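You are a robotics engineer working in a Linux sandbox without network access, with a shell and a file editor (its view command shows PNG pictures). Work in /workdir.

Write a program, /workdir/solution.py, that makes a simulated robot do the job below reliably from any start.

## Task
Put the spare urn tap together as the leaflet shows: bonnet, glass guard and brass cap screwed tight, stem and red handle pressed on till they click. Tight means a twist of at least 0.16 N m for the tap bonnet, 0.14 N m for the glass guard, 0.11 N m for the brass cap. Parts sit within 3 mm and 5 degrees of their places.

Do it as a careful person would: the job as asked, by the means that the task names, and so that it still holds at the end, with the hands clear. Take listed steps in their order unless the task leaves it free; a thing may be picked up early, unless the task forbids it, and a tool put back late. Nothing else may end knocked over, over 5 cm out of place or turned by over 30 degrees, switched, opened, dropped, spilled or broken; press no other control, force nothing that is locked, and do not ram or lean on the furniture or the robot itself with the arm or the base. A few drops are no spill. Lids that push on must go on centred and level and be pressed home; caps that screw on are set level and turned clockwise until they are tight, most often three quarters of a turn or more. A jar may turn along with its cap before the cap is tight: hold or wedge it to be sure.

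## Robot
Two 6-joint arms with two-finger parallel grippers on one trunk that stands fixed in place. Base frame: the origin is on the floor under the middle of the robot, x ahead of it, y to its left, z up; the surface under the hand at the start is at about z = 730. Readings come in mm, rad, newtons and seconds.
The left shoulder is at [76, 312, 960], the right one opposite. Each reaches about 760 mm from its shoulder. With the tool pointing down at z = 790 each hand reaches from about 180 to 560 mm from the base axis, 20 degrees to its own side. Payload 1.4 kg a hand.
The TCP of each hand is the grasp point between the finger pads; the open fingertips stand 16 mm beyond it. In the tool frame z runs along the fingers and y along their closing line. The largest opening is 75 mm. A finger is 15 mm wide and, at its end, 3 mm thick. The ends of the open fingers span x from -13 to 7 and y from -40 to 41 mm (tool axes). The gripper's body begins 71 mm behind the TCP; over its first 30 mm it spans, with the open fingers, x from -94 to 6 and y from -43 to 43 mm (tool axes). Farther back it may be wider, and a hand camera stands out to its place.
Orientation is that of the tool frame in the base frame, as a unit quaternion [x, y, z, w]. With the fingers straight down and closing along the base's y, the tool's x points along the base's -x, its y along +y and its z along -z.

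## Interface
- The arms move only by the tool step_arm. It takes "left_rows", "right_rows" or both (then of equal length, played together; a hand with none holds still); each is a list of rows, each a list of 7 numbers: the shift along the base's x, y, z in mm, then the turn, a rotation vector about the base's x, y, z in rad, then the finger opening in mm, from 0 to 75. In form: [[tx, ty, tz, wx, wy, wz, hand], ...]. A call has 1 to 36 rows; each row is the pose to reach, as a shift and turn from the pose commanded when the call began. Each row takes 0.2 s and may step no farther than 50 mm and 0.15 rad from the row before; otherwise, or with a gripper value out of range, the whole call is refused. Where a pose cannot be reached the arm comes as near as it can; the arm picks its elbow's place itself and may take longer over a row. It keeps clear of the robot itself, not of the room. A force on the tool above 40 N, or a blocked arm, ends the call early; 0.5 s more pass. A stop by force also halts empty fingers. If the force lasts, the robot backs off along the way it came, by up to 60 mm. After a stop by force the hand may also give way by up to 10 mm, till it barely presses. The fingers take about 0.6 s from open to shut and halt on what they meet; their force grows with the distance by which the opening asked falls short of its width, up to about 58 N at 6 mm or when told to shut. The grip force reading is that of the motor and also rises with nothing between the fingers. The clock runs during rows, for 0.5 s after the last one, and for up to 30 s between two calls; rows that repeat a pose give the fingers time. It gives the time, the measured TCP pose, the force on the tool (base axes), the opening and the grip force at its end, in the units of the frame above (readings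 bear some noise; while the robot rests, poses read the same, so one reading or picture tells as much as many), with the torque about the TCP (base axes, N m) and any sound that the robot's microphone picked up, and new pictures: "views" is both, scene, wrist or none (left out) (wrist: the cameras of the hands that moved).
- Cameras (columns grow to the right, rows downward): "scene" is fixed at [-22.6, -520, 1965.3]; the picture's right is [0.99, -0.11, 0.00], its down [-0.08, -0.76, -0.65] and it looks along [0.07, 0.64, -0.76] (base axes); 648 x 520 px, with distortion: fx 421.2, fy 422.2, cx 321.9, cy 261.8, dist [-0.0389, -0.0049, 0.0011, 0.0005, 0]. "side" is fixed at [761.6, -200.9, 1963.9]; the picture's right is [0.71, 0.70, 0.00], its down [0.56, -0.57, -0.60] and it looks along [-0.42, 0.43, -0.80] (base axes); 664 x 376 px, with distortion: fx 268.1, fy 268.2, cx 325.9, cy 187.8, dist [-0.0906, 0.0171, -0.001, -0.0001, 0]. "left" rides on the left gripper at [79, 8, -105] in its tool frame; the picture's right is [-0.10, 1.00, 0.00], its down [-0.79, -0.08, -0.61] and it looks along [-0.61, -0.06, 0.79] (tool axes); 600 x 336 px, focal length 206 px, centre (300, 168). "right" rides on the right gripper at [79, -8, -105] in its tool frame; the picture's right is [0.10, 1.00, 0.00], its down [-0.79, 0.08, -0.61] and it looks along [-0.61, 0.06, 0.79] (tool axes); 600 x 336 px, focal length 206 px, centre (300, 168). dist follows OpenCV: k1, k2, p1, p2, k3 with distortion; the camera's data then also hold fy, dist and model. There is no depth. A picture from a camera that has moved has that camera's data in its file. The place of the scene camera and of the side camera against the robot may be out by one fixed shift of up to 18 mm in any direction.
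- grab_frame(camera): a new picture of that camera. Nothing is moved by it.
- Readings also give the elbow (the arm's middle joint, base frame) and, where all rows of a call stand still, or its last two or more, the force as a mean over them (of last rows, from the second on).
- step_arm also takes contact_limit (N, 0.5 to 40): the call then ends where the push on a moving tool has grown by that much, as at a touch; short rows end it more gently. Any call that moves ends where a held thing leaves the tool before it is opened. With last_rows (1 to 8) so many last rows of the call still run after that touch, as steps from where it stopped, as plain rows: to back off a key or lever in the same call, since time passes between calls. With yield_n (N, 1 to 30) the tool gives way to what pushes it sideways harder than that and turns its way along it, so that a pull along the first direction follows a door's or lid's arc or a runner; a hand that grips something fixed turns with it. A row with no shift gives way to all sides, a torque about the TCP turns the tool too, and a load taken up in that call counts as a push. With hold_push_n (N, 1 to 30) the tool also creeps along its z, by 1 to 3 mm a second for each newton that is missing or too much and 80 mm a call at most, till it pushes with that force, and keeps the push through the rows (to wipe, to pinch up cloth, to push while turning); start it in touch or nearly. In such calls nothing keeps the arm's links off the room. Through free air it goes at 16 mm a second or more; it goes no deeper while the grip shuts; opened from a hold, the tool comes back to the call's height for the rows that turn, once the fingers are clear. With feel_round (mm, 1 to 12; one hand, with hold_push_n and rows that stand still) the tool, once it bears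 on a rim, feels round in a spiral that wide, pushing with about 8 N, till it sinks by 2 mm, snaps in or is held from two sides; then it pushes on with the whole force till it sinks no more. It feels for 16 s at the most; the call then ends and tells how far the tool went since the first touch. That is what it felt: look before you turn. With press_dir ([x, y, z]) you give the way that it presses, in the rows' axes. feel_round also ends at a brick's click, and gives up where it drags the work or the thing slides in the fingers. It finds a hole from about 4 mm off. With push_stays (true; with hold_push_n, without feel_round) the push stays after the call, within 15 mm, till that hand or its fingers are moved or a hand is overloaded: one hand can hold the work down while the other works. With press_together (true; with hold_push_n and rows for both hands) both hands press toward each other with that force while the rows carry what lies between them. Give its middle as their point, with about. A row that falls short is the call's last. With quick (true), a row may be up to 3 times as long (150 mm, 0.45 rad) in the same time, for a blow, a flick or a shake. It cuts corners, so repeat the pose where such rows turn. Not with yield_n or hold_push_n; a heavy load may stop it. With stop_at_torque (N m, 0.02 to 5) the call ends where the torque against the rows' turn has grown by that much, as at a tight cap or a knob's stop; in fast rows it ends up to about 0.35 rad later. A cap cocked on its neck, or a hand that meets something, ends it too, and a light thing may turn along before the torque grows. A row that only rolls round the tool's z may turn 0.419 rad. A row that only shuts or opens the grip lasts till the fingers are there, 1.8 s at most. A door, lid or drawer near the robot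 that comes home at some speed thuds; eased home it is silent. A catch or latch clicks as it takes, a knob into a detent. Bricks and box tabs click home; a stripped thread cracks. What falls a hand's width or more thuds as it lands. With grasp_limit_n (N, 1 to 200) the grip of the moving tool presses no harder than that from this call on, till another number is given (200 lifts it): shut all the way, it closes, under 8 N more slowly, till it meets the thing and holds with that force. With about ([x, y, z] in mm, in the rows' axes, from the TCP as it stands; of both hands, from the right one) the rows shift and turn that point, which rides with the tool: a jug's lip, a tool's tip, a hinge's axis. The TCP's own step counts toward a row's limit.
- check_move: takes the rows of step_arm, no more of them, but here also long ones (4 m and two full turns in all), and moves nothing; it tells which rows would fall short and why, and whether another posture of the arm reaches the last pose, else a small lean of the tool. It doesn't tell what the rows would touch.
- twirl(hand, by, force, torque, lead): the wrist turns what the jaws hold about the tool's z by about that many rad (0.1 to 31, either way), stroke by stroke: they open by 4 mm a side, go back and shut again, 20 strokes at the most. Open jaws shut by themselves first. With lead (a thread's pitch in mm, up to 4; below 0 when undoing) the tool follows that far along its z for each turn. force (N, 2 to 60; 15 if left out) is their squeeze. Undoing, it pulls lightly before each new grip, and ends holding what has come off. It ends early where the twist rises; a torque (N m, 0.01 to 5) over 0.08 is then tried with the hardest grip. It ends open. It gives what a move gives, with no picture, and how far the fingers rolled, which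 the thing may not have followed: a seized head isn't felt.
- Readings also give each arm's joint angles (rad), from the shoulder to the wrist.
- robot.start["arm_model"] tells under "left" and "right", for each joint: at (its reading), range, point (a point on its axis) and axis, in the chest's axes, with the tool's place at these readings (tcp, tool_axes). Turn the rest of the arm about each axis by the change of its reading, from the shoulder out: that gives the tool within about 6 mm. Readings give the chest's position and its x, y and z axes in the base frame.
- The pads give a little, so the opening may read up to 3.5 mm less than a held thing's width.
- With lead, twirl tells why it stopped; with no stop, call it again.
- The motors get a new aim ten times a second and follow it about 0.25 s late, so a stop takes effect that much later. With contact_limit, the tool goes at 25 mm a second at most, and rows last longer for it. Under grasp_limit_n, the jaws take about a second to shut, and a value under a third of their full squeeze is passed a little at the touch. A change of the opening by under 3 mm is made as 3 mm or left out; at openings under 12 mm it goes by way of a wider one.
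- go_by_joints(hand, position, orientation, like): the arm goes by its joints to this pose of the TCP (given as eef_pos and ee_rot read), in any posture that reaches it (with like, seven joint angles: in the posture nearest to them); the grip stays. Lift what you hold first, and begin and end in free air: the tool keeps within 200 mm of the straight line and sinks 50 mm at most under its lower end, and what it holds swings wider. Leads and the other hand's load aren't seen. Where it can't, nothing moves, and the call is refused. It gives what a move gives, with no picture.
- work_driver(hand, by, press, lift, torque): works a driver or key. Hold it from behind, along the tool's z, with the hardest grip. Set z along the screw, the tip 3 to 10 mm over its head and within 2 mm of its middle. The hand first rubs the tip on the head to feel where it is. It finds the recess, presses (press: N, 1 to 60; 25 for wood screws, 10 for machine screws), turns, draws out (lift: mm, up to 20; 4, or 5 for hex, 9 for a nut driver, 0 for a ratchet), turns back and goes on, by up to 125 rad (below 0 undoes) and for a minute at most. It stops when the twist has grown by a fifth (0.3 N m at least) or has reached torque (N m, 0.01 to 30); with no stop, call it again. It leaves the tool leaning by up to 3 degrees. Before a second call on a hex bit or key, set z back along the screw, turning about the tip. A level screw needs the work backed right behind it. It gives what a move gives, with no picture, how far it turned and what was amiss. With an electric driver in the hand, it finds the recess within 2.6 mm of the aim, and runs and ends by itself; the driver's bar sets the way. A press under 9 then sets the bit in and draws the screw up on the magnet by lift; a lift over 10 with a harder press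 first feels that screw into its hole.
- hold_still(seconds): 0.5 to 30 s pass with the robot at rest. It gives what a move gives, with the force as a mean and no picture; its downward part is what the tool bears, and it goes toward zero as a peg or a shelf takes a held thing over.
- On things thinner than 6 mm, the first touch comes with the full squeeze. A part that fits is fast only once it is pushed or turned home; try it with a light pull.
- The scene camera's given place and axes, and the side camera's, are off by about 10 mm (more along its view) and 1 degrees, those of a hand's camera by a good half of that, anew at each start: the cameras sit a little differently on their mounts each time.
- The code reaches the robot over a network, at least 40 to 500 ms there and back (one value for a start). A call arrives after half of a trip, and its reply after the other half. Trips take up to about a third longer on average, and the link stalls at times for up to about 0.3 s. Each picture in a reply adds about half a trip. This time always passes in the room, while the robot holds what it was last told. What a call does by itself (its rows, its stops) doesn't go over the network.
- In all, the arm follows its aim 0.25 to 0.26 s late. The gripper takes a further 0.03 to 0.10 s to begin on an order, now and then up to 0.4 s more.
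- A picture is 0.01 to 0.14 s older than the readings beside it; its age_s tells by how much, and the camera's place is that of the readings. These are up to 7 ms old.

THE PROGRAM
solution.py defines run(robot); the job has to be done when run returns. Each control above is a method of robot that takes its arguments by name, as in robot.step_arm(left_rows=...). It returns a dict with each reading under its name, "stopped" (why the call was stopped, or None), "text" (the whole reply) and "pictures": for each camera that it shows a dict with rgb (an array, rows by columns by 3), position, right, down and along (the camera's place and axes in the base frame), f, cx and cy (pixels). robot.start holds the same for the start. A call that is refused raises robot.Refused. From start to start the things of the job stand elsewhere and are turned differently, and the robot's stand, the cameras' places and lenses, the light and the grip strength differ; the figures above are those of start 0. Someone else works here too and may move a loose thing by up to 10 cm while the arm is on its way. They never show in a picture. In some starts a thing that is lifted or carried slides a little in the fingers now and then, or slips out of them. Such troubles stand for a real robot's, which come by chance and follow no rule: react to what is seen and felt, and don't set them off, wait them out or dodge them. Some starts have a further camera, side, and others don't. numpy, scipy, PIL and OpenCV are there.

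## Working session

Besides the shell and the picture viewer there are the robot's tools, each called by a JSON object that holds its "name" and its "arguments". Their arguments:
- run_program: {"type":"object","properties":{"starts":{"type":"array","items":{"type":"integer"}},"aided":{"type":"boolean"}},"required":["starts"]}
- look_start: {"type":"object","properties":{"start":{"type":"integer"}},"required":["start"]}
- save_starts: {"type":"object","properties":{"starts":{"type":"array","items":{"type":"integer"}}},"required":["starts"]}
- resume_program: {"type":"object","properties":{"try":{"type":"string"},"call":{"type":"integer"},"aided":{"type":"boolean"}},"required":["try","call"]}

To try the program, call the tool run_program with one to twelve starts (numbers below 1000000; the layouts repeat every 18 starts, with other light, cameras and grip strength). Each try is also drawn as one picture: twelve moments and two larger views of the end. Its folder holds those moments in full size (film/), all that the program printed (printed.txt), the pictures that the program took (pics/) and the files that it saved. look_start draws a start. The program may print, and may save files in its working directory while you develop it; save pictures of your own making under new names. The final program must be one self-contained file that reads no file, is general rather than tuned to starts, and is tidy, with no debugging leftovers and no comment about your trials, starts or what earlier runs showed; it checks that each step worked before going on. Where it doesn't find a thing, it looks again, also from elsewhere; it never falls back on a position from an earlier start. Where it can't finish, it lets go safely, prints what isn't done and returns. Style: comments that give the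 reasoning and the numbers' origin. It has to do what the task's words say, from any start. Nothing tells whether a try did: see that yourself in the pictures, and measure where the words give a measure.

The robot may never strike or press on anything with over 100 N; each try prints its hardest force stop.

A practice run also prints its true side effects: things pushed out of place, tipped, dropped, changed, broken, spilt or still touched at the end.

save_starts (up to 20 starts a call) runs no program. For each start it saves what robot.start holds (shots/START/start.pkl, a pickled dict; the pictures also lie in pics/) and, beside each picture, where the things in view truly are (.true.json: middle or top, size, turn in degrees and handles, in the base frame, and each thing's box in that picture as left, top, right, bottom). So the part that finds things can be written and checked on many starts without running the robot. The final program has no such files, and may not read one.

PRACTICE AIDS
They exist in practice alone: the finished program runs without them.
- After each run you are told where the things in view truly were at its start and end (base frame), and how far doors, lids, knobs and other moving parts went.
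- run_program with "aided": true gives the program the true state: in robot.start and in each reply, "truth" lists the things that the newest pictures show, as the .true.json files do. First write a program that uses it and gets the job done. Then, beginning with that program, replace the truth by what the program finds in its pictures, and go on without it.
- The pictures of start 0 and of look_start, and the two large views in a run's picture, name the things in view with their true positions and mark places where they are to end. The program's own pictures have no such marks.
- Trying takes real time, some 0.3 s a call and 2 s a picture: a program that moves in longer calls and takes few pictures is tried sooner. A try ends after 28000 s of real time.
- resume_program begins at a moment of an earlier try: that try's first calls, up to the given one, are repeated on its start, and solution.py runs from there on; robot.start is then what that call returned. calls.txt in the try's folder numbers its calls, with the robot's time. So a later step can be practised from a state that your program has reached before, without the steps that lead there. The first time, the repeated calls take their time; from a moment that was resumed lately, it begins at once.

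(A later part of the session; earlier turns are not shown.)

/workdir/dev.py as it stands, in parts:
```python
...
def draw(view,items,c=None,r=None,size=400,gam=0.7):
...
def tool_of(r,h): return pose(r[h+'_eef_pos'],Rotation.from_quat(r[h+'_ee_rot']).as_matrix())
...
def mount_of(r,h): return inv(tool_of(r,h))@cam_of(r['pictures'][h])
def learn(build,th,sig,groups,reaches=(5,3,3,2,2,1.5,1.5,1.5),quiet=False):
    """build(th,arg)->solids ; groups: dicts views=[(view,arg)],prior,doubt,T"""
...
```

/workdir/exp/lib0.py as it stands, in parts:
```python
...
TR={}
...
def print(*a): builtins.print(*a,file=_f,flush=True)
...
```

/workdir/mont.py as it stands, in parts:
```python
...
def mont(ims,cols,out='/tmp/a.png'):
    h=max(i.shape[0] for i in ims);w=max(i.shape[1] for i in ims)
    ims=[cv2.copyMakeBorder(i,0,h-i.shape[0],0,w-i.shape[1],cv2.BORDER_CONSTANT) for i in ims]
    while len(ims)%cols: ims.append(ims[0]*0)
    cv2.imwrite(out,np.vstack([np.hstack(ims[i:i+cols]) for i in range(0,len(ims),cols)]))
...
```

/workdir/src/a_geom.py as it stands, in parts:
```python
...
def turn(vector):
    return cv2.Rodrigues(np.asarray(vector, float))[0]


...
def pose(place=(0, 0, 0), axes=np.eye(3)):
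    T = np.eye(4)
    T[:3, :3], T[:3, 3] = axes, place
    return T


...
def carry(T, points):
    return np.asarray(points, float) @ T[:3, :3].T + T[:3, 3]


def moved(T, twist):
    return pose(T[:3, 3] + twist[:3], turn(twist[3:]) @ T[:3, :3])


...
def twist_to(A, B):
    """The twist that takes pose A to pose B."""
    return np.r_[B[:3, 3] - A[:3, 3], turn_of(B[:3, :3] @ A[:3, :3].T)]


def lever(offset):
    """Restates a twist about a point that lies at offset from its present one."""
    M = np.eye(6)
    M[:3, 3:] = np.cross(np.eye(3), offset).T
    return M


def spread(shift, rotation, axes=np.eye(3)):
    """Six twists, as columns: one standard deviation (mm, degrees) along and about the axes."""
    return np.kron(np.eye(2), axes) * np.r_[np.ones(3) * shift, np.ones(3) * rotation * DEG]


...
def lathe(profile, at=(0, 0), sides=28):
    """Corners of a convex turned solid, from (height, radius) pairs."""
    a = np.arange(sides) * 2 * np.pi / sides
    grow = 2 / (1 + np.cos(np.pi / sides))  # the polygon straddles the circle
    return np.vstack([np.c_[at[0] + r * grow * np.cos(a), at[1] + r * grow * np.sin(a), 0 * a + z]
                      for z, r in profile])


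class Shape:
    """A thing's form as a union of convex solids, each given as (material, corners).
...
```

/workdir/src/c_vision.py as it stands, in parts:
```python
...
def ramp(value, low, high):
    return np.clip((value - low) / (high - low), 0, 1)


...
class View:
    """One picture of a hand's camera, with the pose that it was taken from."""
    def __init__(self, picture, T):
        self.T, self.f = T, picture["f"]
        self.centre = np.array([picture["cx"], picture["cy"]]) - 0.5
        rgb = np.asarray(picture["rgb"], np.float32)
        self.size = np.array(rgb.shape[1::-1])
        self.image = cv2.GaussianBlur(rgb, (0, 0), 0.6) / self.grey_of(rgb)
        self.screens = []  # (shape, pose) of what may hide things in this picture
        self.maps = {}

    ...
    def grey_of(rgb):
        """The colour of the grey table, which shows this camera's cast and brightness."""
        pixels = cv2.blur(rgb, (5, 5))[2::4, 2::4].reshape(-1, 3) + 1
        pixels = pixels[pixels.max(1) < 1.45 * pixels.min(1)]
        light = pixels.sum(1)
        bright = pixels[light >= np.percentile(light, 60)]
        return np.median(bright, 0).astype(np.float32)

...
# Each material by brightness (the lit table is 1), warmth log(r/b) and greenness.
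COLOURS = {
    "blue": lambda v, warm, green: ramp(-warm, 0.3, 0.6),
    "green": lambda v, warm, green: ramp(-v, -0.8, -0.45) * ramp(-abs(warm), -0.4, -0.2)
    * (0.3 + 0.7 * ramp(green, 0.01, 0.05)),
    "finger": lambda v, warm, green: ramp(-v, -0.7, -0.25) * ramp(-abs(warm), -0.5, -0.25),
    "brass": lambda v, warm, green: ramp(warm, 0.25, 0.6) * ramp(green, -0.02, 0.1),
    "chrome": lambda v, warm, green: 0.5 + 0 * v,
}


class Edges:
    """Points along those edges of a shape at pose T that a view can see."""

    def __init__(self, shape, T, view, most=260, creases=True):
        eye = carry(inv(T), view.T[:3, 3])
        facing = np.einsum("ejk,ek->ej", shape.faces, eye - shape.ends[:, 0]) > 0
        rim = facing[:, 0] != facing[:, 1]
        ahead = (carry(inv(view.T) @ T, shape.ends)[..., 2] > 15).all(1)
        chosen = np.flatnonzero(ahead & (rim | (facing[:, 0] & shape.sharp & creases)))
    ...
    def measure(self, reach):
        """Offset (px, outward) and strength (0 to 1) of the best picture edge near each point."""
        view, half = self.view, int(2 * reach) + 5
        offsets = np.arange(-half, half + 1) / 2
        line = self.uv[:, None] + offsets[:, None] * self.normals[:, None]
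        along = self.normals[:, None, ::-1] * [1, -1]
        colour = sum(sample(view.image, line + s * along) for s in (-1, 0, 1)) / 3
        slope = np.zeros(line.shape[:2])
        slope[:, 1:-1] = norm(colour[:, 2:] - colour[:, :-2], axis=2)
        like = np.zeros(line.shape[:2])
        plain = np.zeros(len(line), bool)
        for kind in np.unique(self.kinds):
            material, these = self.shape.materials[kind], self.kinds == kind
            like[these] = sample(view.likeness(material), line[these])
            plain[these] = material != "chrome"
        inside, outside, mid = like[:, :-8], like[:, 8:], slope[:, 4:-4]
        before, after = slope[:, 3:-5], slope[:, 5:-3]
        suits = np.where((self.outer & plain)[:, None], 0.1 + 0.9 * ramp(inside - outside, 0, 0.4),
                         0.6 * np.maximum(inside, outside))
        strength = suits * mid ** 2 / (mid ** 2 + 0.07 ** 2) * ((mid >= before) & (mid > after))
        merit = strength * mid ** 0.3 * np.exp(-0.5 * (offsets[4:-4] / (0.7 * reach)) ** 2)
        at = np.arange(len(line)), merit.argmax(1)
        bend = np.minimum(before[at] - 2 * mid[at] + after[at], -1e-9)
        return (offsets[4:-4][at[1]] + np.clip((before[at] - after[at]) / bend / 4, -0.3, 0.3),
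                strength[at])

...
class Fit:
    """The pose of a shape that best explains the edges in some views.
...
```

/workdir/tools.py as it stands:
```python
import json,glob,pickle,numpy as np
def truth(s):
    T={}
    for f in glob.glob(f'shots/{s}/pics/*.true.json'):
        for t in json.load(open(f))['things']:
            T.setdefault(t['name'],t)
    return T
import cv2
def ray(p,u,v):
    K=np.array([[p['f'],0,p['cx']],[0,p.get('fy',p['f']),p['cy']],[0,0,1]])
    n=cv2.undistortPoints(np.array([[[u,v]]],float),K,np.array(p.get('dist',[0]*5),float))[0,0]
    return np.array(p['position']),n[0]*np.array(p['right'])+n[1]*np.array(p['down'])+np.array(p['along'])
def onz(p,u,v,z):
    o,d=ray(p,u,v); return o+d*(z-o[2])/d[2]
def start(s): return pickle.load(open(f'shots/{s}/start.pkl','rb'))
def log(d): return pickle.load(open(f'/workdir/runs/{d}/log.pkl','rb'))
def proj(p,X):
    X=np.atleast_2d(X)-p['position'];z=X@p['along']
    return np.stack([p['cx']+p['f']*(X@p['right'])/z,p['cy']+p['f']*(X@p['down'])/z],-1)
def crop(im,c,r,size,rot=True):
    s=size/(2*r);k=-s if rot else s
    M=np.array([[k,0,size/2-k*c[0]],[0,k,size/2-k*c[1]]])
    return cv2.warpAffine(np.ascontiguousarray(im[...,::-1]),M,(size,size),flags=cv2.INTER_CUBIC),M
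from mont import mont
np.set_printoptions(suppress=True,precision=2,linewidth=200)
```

View /tmp/a.png

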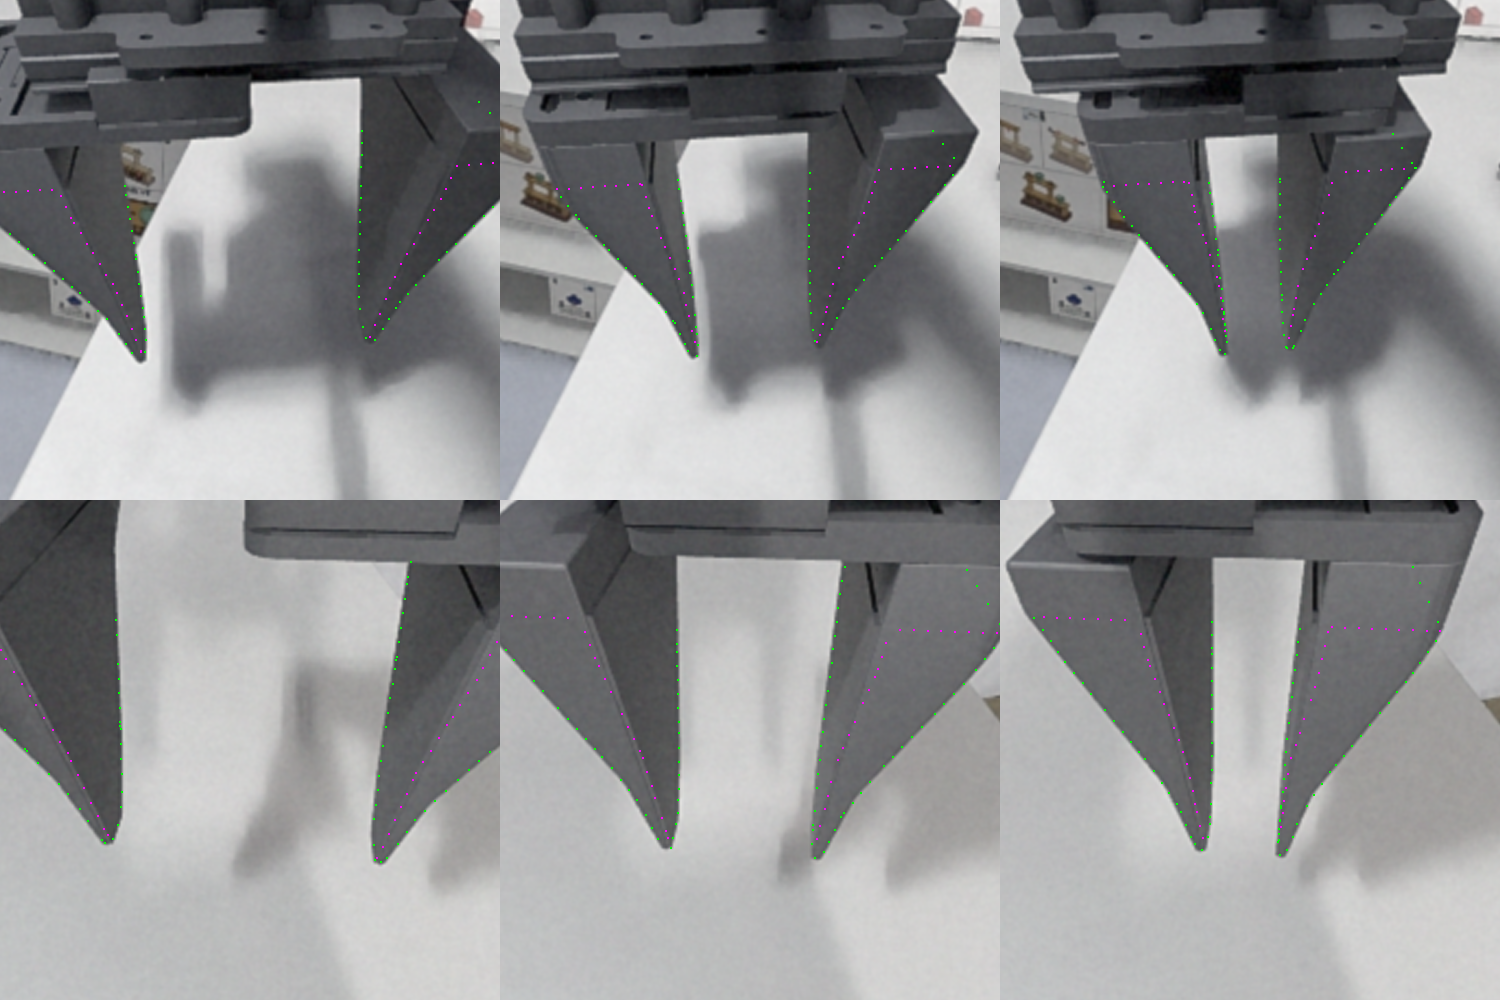

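```bash
cd /workdir; cat > /tmp/f.py <<'E'
exec(open('/workdir/dev.py').read())
ZS=[14,9,-6,-24,-42,-53,-61]
def build(t,op):
    out=[]
    for s in (1,-1):
        sec=[]
        for k in range(7):
            z=t[f'z{k}'];xf=6+t['lean']*(14-z)/75
            sec.append(np.array([[xf,s*(op/2+t[f'i{k}']),z],[xf,s*(op/2+t[f't{k}']),z],[t[f'b{k}'],s*(op/2+t[f'j{k}']),z],[t[f'b{k}'],s*(op/2+t[f'j{k}']+1.2),z]]))
        out+=[('finger',np.vstack(p)) for p in zip(sec,sec[1:])]
    out.append(('finger',box((-10,t['bx']),(op/2-t['by'],op/2+t['t6']-1),(t['z6']-7,t['bz']))))
    return out
th=dict(lean=0,bx=6.5,by=38,bz=-61)
for k,(i,t,b,j) in enumerate(zip([0,.3,.9,2,4,5.5,6],[2.6,3.8,6.2,13,21,25,26],[-4,-11.6,-24,-40,-58,-78,-92],[0,0.2,0.5,1.6,2.8,4,6])): th.update({f'i{k}':i,f't{k}':t,f'b{k}':b,f'j{k}':j,f'z{k}':ZS[k]})
groups=[]
def mk(r,h,M):
    v=View(r['pictures'][h],M);op=round(r[h+'_opening'],1)
    if op>74.3: op=74.9
    v.screens=[(Shape([('finger',box((-94,12),(-70,70),(-100,-68)))]),np.eye(4))];return v,op
for s in range(18):
    for h in ('left','right'):
        r=start(s);M=mount_of(r,h);vs=[mk(r,h,M)]
        if s in (0,2,4,7,9,13): vs+=[mk(e['r'],h,M) for e in log(f'003_start{s}') if e['tag']=='fing' and e['h']==h]
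        dbt=lever(-M[:3,3])@spread([3.5,3.5,8],0.35,M[:3,:3]);sh=Shape(build(th,vs[0][1]))
        best=max((Fit(sh,[vs[0][0]],np.eye(4),dbt,start=pose(M[:3,2]*d),reaches=(20,14,10,7,5,3)) for d in (-10,0,10)),key=lambda f:f.support)
        for v,_ in vs: v.screens=[(v.screens[0][0],best.T)]
        groups.append(dict(views=vs,prior=np.eye(4),doubt=dbt,T=best.T,s=s,h=h,M=M,creases=False))
sig={'*':3,'z0':0,'z1':0,'z3':0,'z4':0,'b6':0,'j6':0,'b5':0,**{f'i{k}':0 for k in range(1,7)}}
learn(build,th,sig,groups,reaches=(7,7,5,5,5,3,3,3,3,2,2,2,2,1.5,1.5))
tw=np.array([twist_to(np.eye(4),G['T'])*[1,1,1,57.3,57.3,57.3] for G in groups]);print(tw.mean(0),tw.std(0))
tc=np.array([twist_to(np.eye(4),inv(G['M'])@inv(G['T'])@G['M'])*[1,1,1,57.3,57.3,57.3] for G in groups]);print(tc[::2].mean(0),tc[1::2].mean(0),tc.std(0),abs(tc).max(0))
pickle.dump({(G['s'],G['h']):inv(G['T'])@G['M'] for G in groups},open('/tmp/mounts.pkl','wb'))
mont([draw(v,[(Shape(build(th,op)),G['T'])],np.array([0,0,-30.]),80,500) for G in (groups[8],) for v,op in G['views'][:3]],3)
E
time python3 /tmp/f.py | sed 's/np.float64//g'
```

```text
lean=2.43(0.10) bx=8.12(0.12) by=38.17(0.23) bz=-65.58(0.10) i0=0.10(0.05) t0=2.71(0.08) b0=-4.26(0.36) j0=0.07(0.04) t1=3.57(0.04) b1=-9.76(0.25) j1=-0.01(0.04) t2=7.01(0.06) b2=-29.00(0.27) j2=0.77(0.04) z2=-13.22(0.20) t3=11.08(0.03) b3=-38.63(0.25) j3=1.52(0.04) t4=18.05(0.04) b4=-53.96(0.49) j4=2.35(0.10) t5=23.03(0.03) j5=3.83(2.99) z5=-55.61(0.13) t6=23.10(0.03) z6=-64.34(0.10) sup [0.62 0.69 0.75 0.84]
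[ 0.3  -0.29  0.74  0.06  0.01  0.09] [5.6  3.17 6.69 0.33 0.23 0.23]
[ 0.46  0.23 -2.07  0.06  0.13 -0.02] [-0.62  1.02  1.18 -0.08  0.06 -0.05] [2.75 3.61 7.92 0.24 0.32 0.25] [ 6.66  6.36 19.93  0.51  0.77  0.65]
real	0m10.085s
user	0m8.762s
sys	0m0.791s
```

View /tmp/a.png

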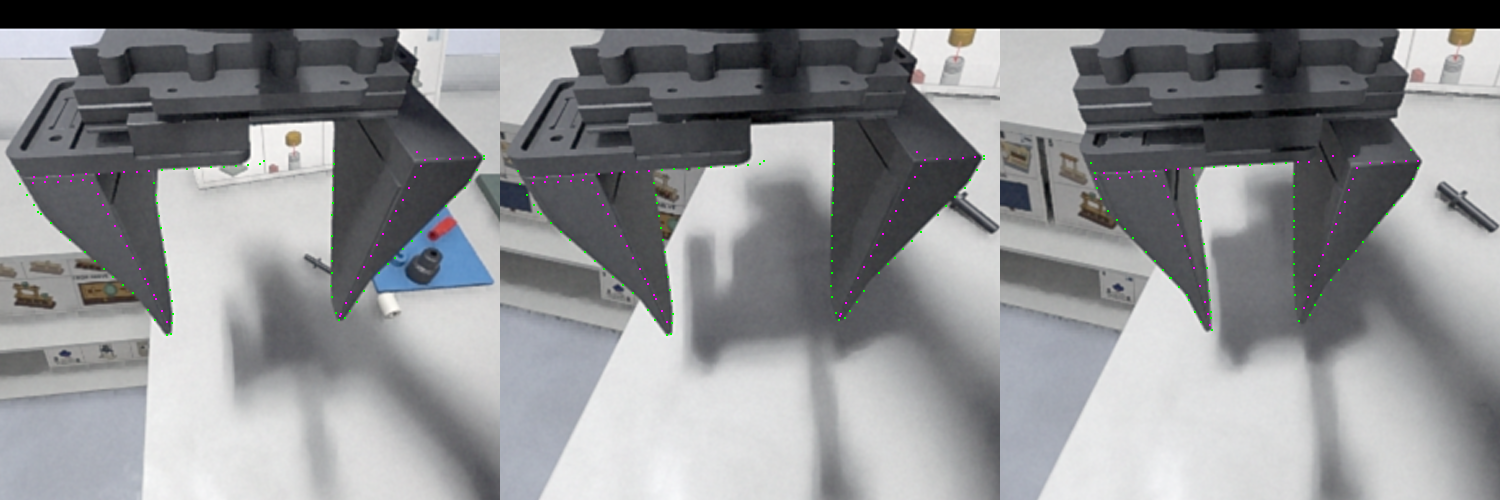

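```bash
cd /workdir; sed -i 's/^ZS=.*/ZS=[16,11,-11,-22,-40,-53.6,-62.3]/; s/xf=6+t\[.lean.\]\*(14-z)/xf=4.4+t["lean"]*(16-z)/; s/th=dict(lean=0,bx=6.5,by=38,bz=-61)/th=dict(lean=2.4,bx=6.5,by=33.5,bz=-63.6)/; s/\[2.6,3.8,6.2,13,21,25,26\],\[-4,-11.6,-24,-40,-58,-78,-92\]/[2.7,3.6,7,11,18,23,23.1],[-5.9,-11.4,-30.6,-40,-55.6,-78,-92]/; s/(-100,-68)/(-100,-69)/' /tmp/f.py; python3 /tmp/f.py | sed 's/np.float64//g'; cp /tmp/f.py exp/learn_fingers.py
cat > src/b_shapes.py <<'E'
# ----------------------------------------------------------------------------------------------
# The shapes of the gripper and of the things of the job, measured in hand camera pictures
# ----------------------------------------------------------------------------------------------
TABLE = 730.0

# Sections of a finger, tip first: z, front x, back x, and the y beyond half the opening of its
# front inner, front outer and back edge.
FINGER = [(16, 4.4, -5.9, 0.1, 2.7, 0.1), (11, 4.6, -11.4, 0.3, 3.6, 0.0),
          (-11.2, 5.3, -30.6, 0.9, 7.0, 0.8), (-22, 5.6, -40.2, 2.0, 11.1, 1.5),
          (-40, 6.2, -55.6, 4.0, 18.0, 2.4), (-53.6, 6.7, -78, 5.5, 23.0, 3.8),
          (-62.3, 6.9, -92, 6.0, 23.1, 6.0)]


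def finger_solids(opening):
    solids = []
    for side in (1, -1):
        sections = [np.array([(x, side * (opening / 2 + y), z) for x, y in
                              ((front, inner), (front, outer), (back, rear), (back, rear + 1.2))])
                    for z, front, back, inner, outer, rear in FINGER]
        solids += [("finger", np.vstack(pair)) for pair in zip(sections, sections[1:])]
    carriage = box((-10, 6.5), (opening / 2 - 33.5, opening / 2 + 22), (-69.3, -63.6))
    return solids + [("finger", carriage)]


PALM = ("finger", box((-94, 10), (-62, 62), (-101, -69)))


def gripper(opening):
    return Shape(finger_solids(opening) + [PALM])
E
cat > exp/learn_stand.py <<'E'
exec(open('/workdir/dev.py').read())
MO=pickle.load(open('/tmp/mounts.pkl','rb'))
def alongy(prof,z,sides=28): return lathe(prof,sides=sides)[:,[0,2,1]]+[0,0,z]
def stand(t,full=True):
    s=[('green',box((-t['px'],t['px']),(-t['py'],t['py']),(0,t['pz'])))]
    if full: s+=[('green',box((-t['wx'],t['wx']),(t['wy0'],t['wy1']),(t['pz']-1,t['wz']))),
      ('chrome',lathe([(t['fz0'],t['fr0']),(t['fz1'],t['fr0'])],(0,t['fy']))),
      ('chrome',lathe([(t['fz1']-1,t['fr']),(t['fz'],t['fr'])],(0,t['fy']))),
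      ('chrome',lathe([(t['rz0'],t['rr0']),(t['rz1'],t['rr0'])],(0,t['ry']))),
      ('chrome',lathe([(t['rz1']-1,t['rr']),(t['rz'],t['rr'])],(0,t['ry']))),
      ('chrome',alongy([(t['fy'],t['pr']),(t['pe'],t['pr'])],t['ph'])),
      ('brass',alongy([(t['n0'],t['nr']),(t['n1'],t['nr'])],t['ph']))]
    return s
def build(t,arg):
    s=stand(t,arg[0])
    for T in REL[arg[1]]: s.append(('blue',carry(T,box((-t['bx'],t['bx']),(-t['by'],t['by']),(0,t['bz'])))))
    return s
th=dict(px=70,py=60,pz=12,wx=30,wy0=45,wy1=51,wz=88,fz0=50,fr0=15,fz1=80,fr=13.5,fz=92,fy=-36,rz0=74,rr0=16,rz1=80,rr=13,rz=90,ry=20,pr=9,pe=68,ph=62,n0=37,n1=59,nr=16,bx=80,by=100,bz=8,bias=0,df=0,k1=0)
if os.path.exists('/tmp/stand.pkl'): th=pickle.load(open('/tmp/stand.pkl','rb'))
REL={};groups=[]
def tpose(t,off=0): return pose([*t['centre'][:2],730],turn(Z*t['yaw']*DEG))@pose([0,off,0])
for s in (0,2,4,7,9,13):
    L=log(f'003_start{s}');TR={t['name']:t for e in L[::-1] for t in e['r']['truth']}
    S=tpose(TR['tap service stand'],-4);REL[s]=[inv(S)@tpose(TR[n+' tap parts board']) for n in ('first','second')];REL[None]=[]
    for i,e in enumerate(L):
        if e['tag']!='stand': continue
        h=e['h'];r=e['r'];M=MO[s,h];Tt=tool_of(r,h);v=View(r['pictures'][h],Tt@M);v.screens=[(gripper(r[h+'_opening']),Tt)]
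        dbt=lever(S[:3,3]-Tt[:3,3])@spread(10,3);sh=Shape(build(th,(True,s)))
        rng=np.random.default_rng(0)
        f=max((Fit(sh,[v],S,dbt,start=moved(S,dbt@rng.normal(size=6)*0.6*(k>0)),reaches=(30,20,14,10,7,5,3)) for k in range(4)),key=lambda f:f.support)
        groups.append(dict(views=[(v,(True,None))],prior=S,doubt=dbt,T=f.T,s=s,h=h,i=i,creases=True))
sig={'*':3,'px':0,'bx':0,'by':0,'bz':0,'k1':0.02,'bias':0.3}
learn(build,th,sig,groups,reaches=(7,7,5,5,5,4,4,3,3,3,2,2,2,1.5,1.5))
pickle.dump(th,open('/tmp/stand.pkl','wb'))
sh=Shape(stand(th))
gs=[G for G in groups if (G['s'],G['h']) in ((4,'left'),(7,'right'))]
mont([draw(G['views'][0][0],[(sh,G['T'])],carry(G['T'],[0,0,45]),75,500) for G in [gs[k] for k in (0,3,6,7,8,9)]],3)
E
time python3 exp/learn_stand.py
```

```text
lean=2.39(0.10) bx=6.54(0.12) by=34.48(0.05) bz=-63.63(0.10) i0=0.13(0.04) t0=2.69(0.08) b0=-5.91(0.34) j0=0.08(0.04) t1=3.56(0.04) b1=-11.37(0.24) j1=-0.01(0.04) t2=7.07(0.05) b2=-30.63(0.25) j2=0.76(0.04) z2=-11.42(0.17) t3=11.09(0.03) b3=-40.29(0.25) j3=1.53(0.04) t4=18.07(0.04) b4=-55.58(0.45) j4=2.36(0.09) t5=23.05(0.04) j5=4.26(2.86) z5=-53.61(0.13) t6=23.12(0.04) z6=-62.35(0.09) sup [0.64 0.69 0.75 0.87]
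[ 1.9  -0.29 -1.21  0.05  0.02  0.09] [5.61 3.14 6.71 0.35 0.23 0.26]
[ 0.68  0.26  0.44  0.05  0.11 -0.02] [-0.79  1.09  3.69 -0.08  0.07 -0.06] [2.72 3.61 7.95 0.23 0.37 0.24] [ 6.51  6.36 22.51  0.55  0.87  0.67]
py=60.93(0.02) pz=13.04(0.05) wx=29.59(0.03) wy0=45.27(0.05) wy1=52.76(0.05) wz=77.42(0.07) fz0=47.73(0.14) fr0=13.73(0.04) fz1=84.88(0.09) fr=12.65(0.05) fz=86.01(0.08) fy=-34.82(0.06) rz0=69.68(0.13) rr0=15.40(0.04) rz1=79.74(0.09) rr=11.65(0.05) rz=90.05(0.07) ry=19.10(0.06) pr=8.84(0.04) pe=67.21(0.07) ph=56.03(0.07) n0=37.91(0.07) n1=60.03(0.06) nr=13.65(0.05) bias=-0.33(0.02) df=-0.55(0.26) k1=-0.01(0.00) sup [0.38 0.51 0.62 0.75]
real	0m21.237s
user	0m20.680s
sys	0m0.640s
```

View /tmp/a.png

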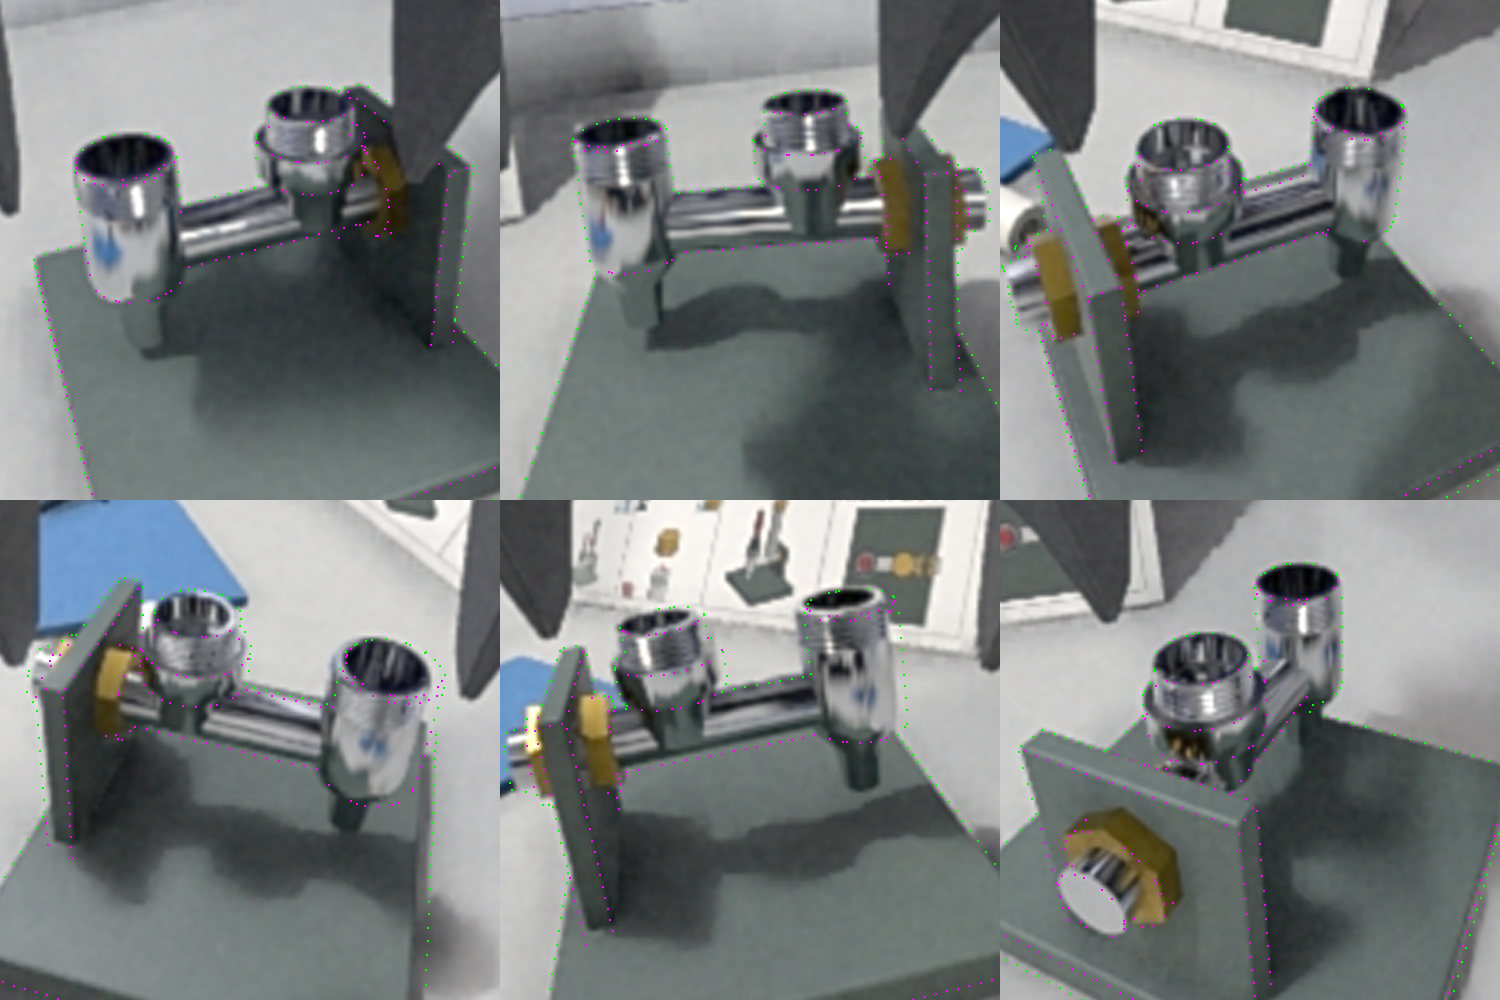

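```bash
cd /workdir; sed -i 's/opening \/ 2 - 33.5/opening \/ 2 - 34.5/' src/b_shapes.py; cat > /tmp/c.py <<'E'
exec(open('/workdir/dev.py').read())
ims=[]
for s,h,tag,k in ((0,'left','over',1),(2,'right','stand',1),(7,'right','stand',2),(9,'left','over',1)):
    e=[e for e in log(f'003_start{s}') if e['tag']==tag and e['h']==h][k]
    v=View(e['r']['pictures'][h],np.eye(4));r,g,b=cv2.split(cv2.GaussianBlur(v.image,(0,0),0.8)+0.06)
    gr=np.log(g*g/(r*b))/2;w=np.log(r/b)
    f=lambda x:cv2.resize(cv2.applyColorMap(np.clip(128+x*128,0,255).astype('uint8'),cv2.COLORMAP_TURBO)[::-1,::-1],(500,280))
    ims+=[draw(v,[],size=500),f(gr/0.15),f(w/0.4)]
mont(ims,3)
E
python3 /tmp/c.py
```

```text
(no output)
```

View /tmp/a.png

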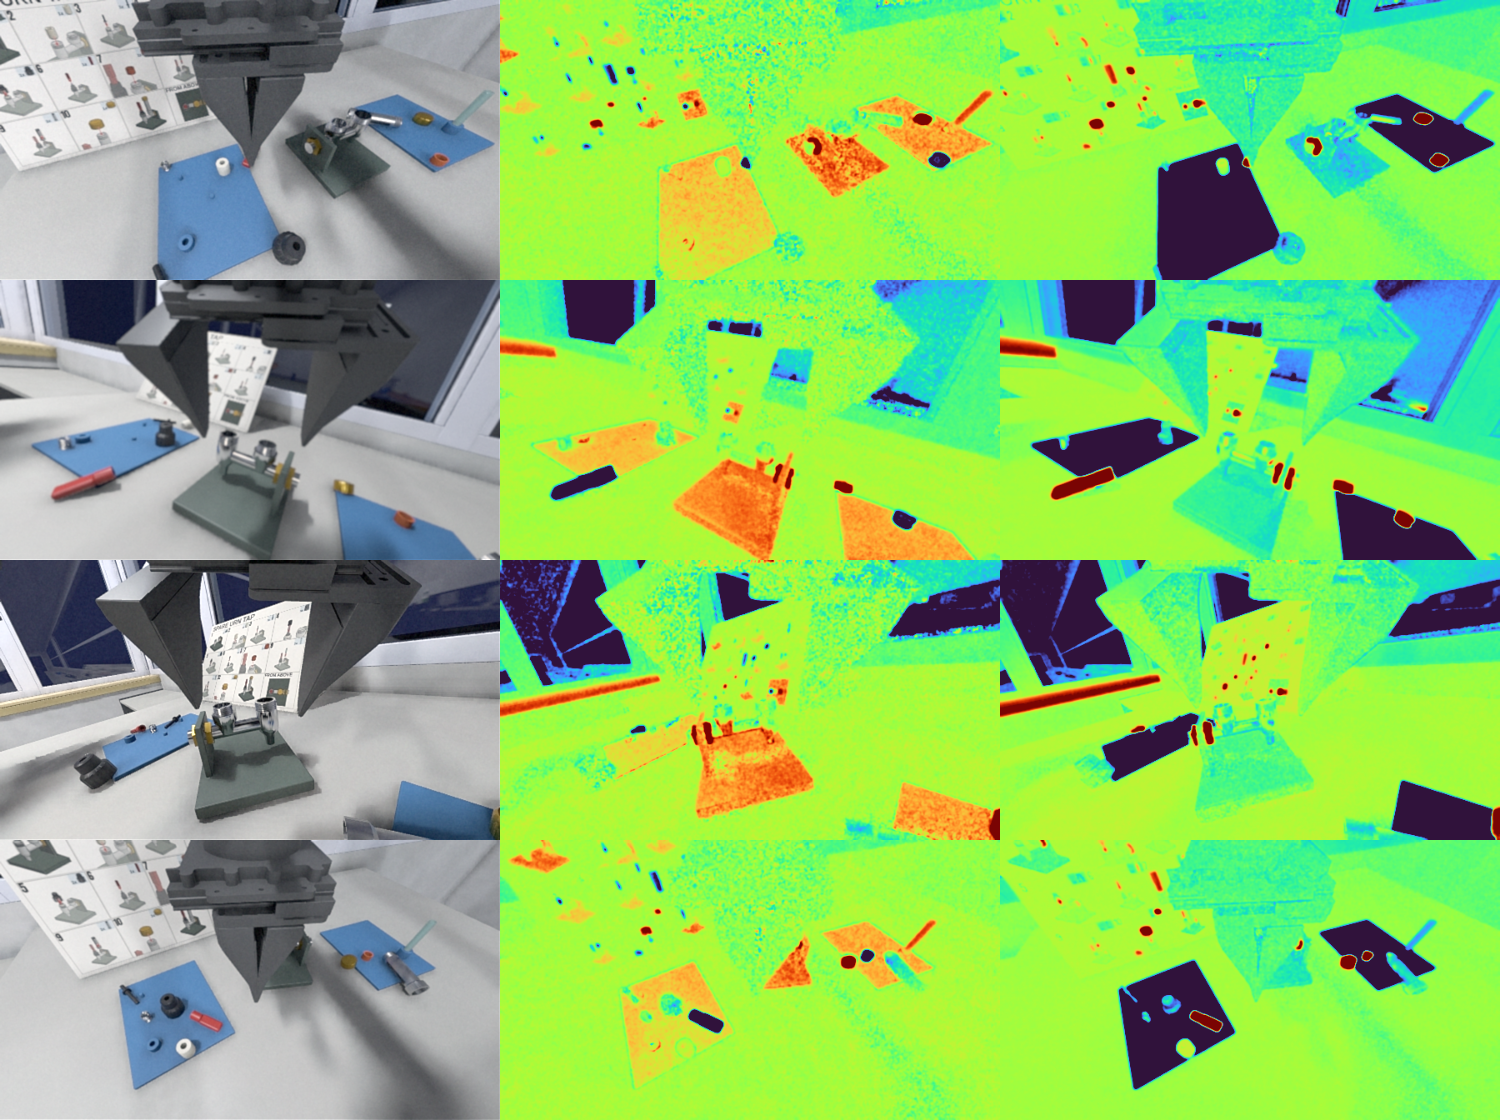

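```bash
cd /workdir; python3 - <<'E'
import re
s=open('src/c_vision.py').read()
a=s.index('COLOURS = {');b=s.index('class Edges')
s=s[:a]+'''COLOURS = {
    "blue": lambda v, warm, green: ramp(-warm, 0.3, 0.6),
    "green": lambda v, warm, green: ramp(-v, -1.0, -0.8) * ramp(-abs(warm), -0.4, -0.25)
    * ramp(green, 0.018, 0.06),
    "finger": lambda v, warm, green: ramp(-v, -0.7, -0.25) * ramp(-abs(warm), -0.5, -0.25),
    "black": lambda v, warm, green: ramp(-v, -0.6, -0.2) * ramp(-abs(warm), -0.55, -0.3)
    * ramp(-green, -0.07, -0.02),
    "white": lambda v, warm, green: ramp(v, 0.3, 1.3) * ramp(-abs(warm), -0.5, -0.2),
    "brass": lambda v, warm, green: ramp(warm, 0.15, 0.7) * ramp(green, 0.0, 0.1),
    "red": lambda v, warm, green: ramp(warm, 0.1, 0.6) * ramp(-green, 0.02, 0.12),
    "orange": lambda v, warm, green: ramp(warm, 0.1, 0.7) * ramp(-green, -0.02, 0.04),
    "glass": lambda v, warm, green: ramp(v, 0.45, 0.7) * ramp(green, 0.025, 0.07)
    * ramp(warm, -0.7, -0.4) * ramp(-warm, -0.15, 0),
    "chrome": lambda v, warm, green: 0.3 + 0.7 * ramp(-abs(warm), -0.7, -0.4),
}


'''+s[b:]
s=s.replace('''        slope[:, 1:-1] = norm(colour[:, 2:] - colour[:, :-2], axis=2)
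''','''        slope[:, 1:-1] = norm(colour[:, 2:] - colour[:, :-2], axis=2)
''')
s=s.replace("0.1 + 0.9 * ramp(inside - outside, 0, 0.4)","0.04 + 0.96 * ramp(inside - outside, 0, 0.35)")
s=s.replace("cv2.GaussianBlur(rgb, (0, 0), 0.6) / self.grey_of(rgb)","cv2.GaussianBlur(rgb, (0, 0), 0.6) / self.grey_of(rgb)")
open('src/c_vision.py','w').write(s)
s=open('exp/learn_stand.py').read()
s=s.replace("        groups.append(","        f=Fit(Shape(stand(th)),[v],S,dbt,start=f.T,reaches=(10,7,7,5,5,4))\n        groups.append(")
s+='''
pickle.dump([(G['s'],G['h'],G['i'],G['prior']@inv(G['T'])@G['views'][0][0].T,G['sup'],G['H'],G['prior']) for G in groups],open('/tmp/cams.pkl','wb'))
'''
s=s.replace("gs=[G for G in groups if (G['s'],G['h']) in ((4,'left'),(7,'right'))]","gs=[G for G in groups if (G['s'],G['h']) in ((4,'left'),(7,'right'))];gs[0]=min(groups,key=lambda G:G['sup'])")
open('exp/learn_stand.py','w').write(s)
import pickle
th=pickle.load(open('/tmp/stand.pkl','rb'));th.update(py=60,pz=12,fz1=76,fz=86,df=0,k1=0,bias=0);pickle.dump(th,open('/tmp/stand.pkl','wb'))
E
python3 exp/learn_stand.py;python3 exp/learn_stand.py
```

```text
py=60.92(0.02) pz=12.91(0.05) wx=29.61(0.03) wy0=45.39(0.05) wy1=52.84(0.04) wz=77.18(0.06) fz0=47.51(0.11) fr0=13.82(0.03) fz1=74.59(0.08) fr=12.87(0.03) fz=85.69(0.07) fy=-34.91(0.05) rz0=69.30(0.10) rr0=15.41(0.03) rz1=79.52(0.07) rr=11.63(0.03) rz=89.83(0.06) ry=19.14(0.05) pr=8.86(0.03) pe=67.25(0.06) ph=55.73(0.06) n0=37.98(0.07) n1=60.18(0.06) nr=13.67(0.05) bias=-0.27(0.02) df=-0.75(0.25) k1=-0.01(0.00) sup [0.37 0.59 0.68 0.78]
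py=60.92(0.02) pz=12.90(0.05) wx=29.61(0.03) wy0=45.40(0.05) wy1=52.84(0.04) wz=77.17(0.06) fz0=47.59(0.11) fr0=13.82(0.03) fz1=74.50(0.08) fr=12.92(0.03) fz=85.67(0.07) fy=-34.89(0.05) rz0=69.27(0.10) rr0=15.41(0.03) rz1=79.50(0.07) rr=11.62(0.03) rz=89.81(0.06) ry=19.16(0.05) pr=8.86(0.03) pe=67.27(0.06) ph=55.70(0.07) n0=37.99(0.08) n1=60.17(0.06) nr=13.70(0.05) bias=-0.27(0.02) df=-0.81(0.25) k1=-0.01(0.00) sup [0.31 0.59 0.67 0.78]
```

View /tmp/a.png

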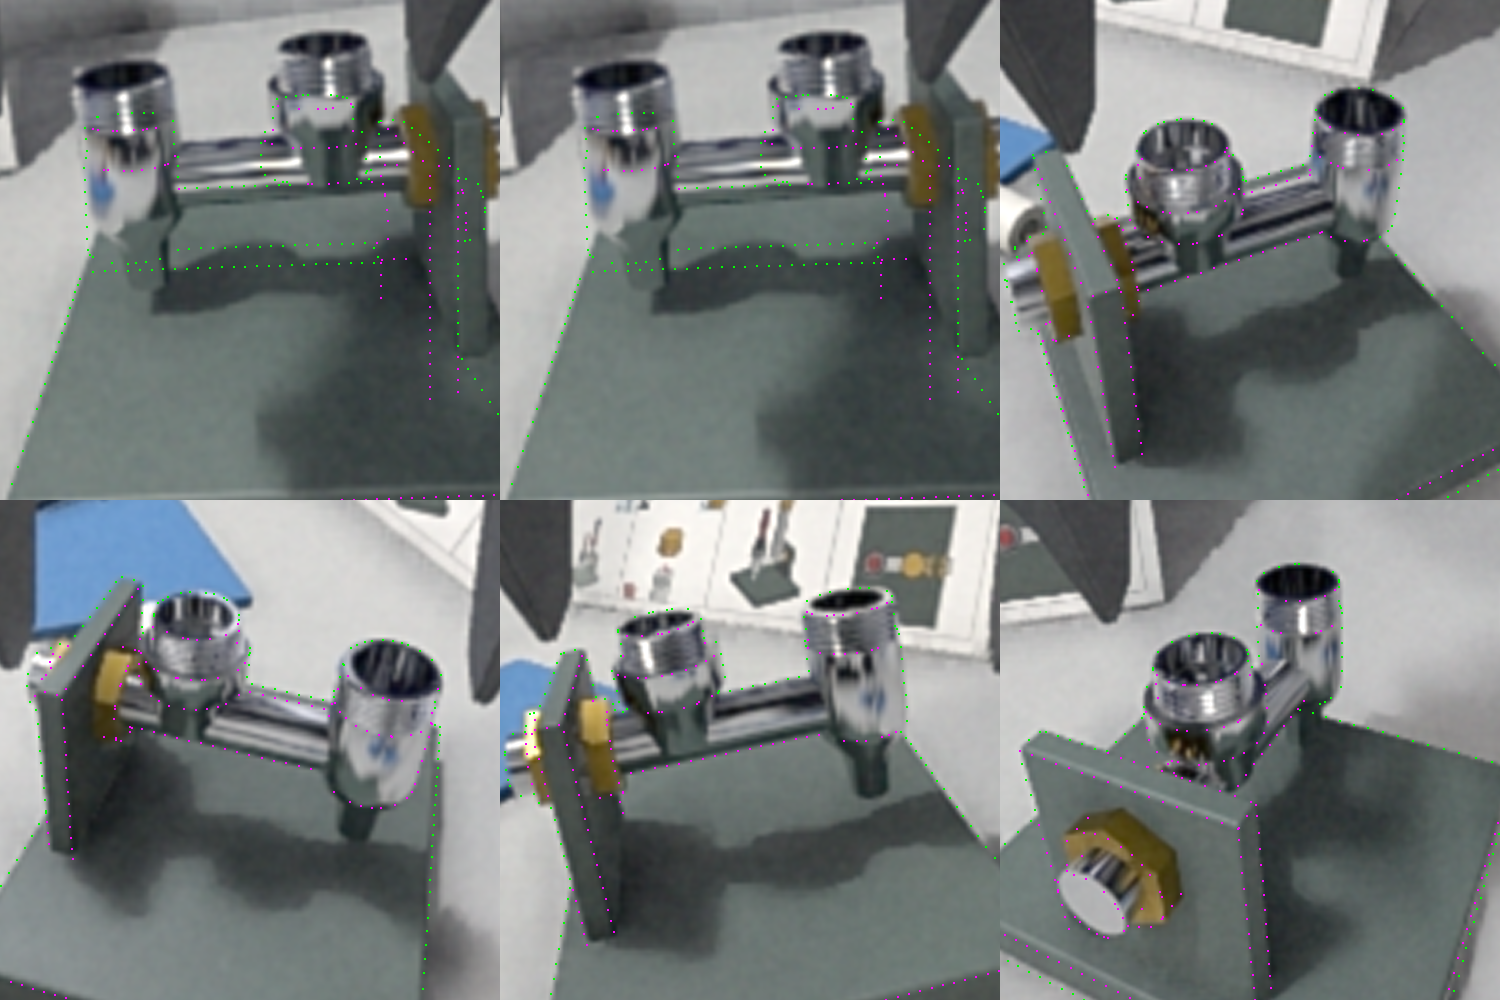

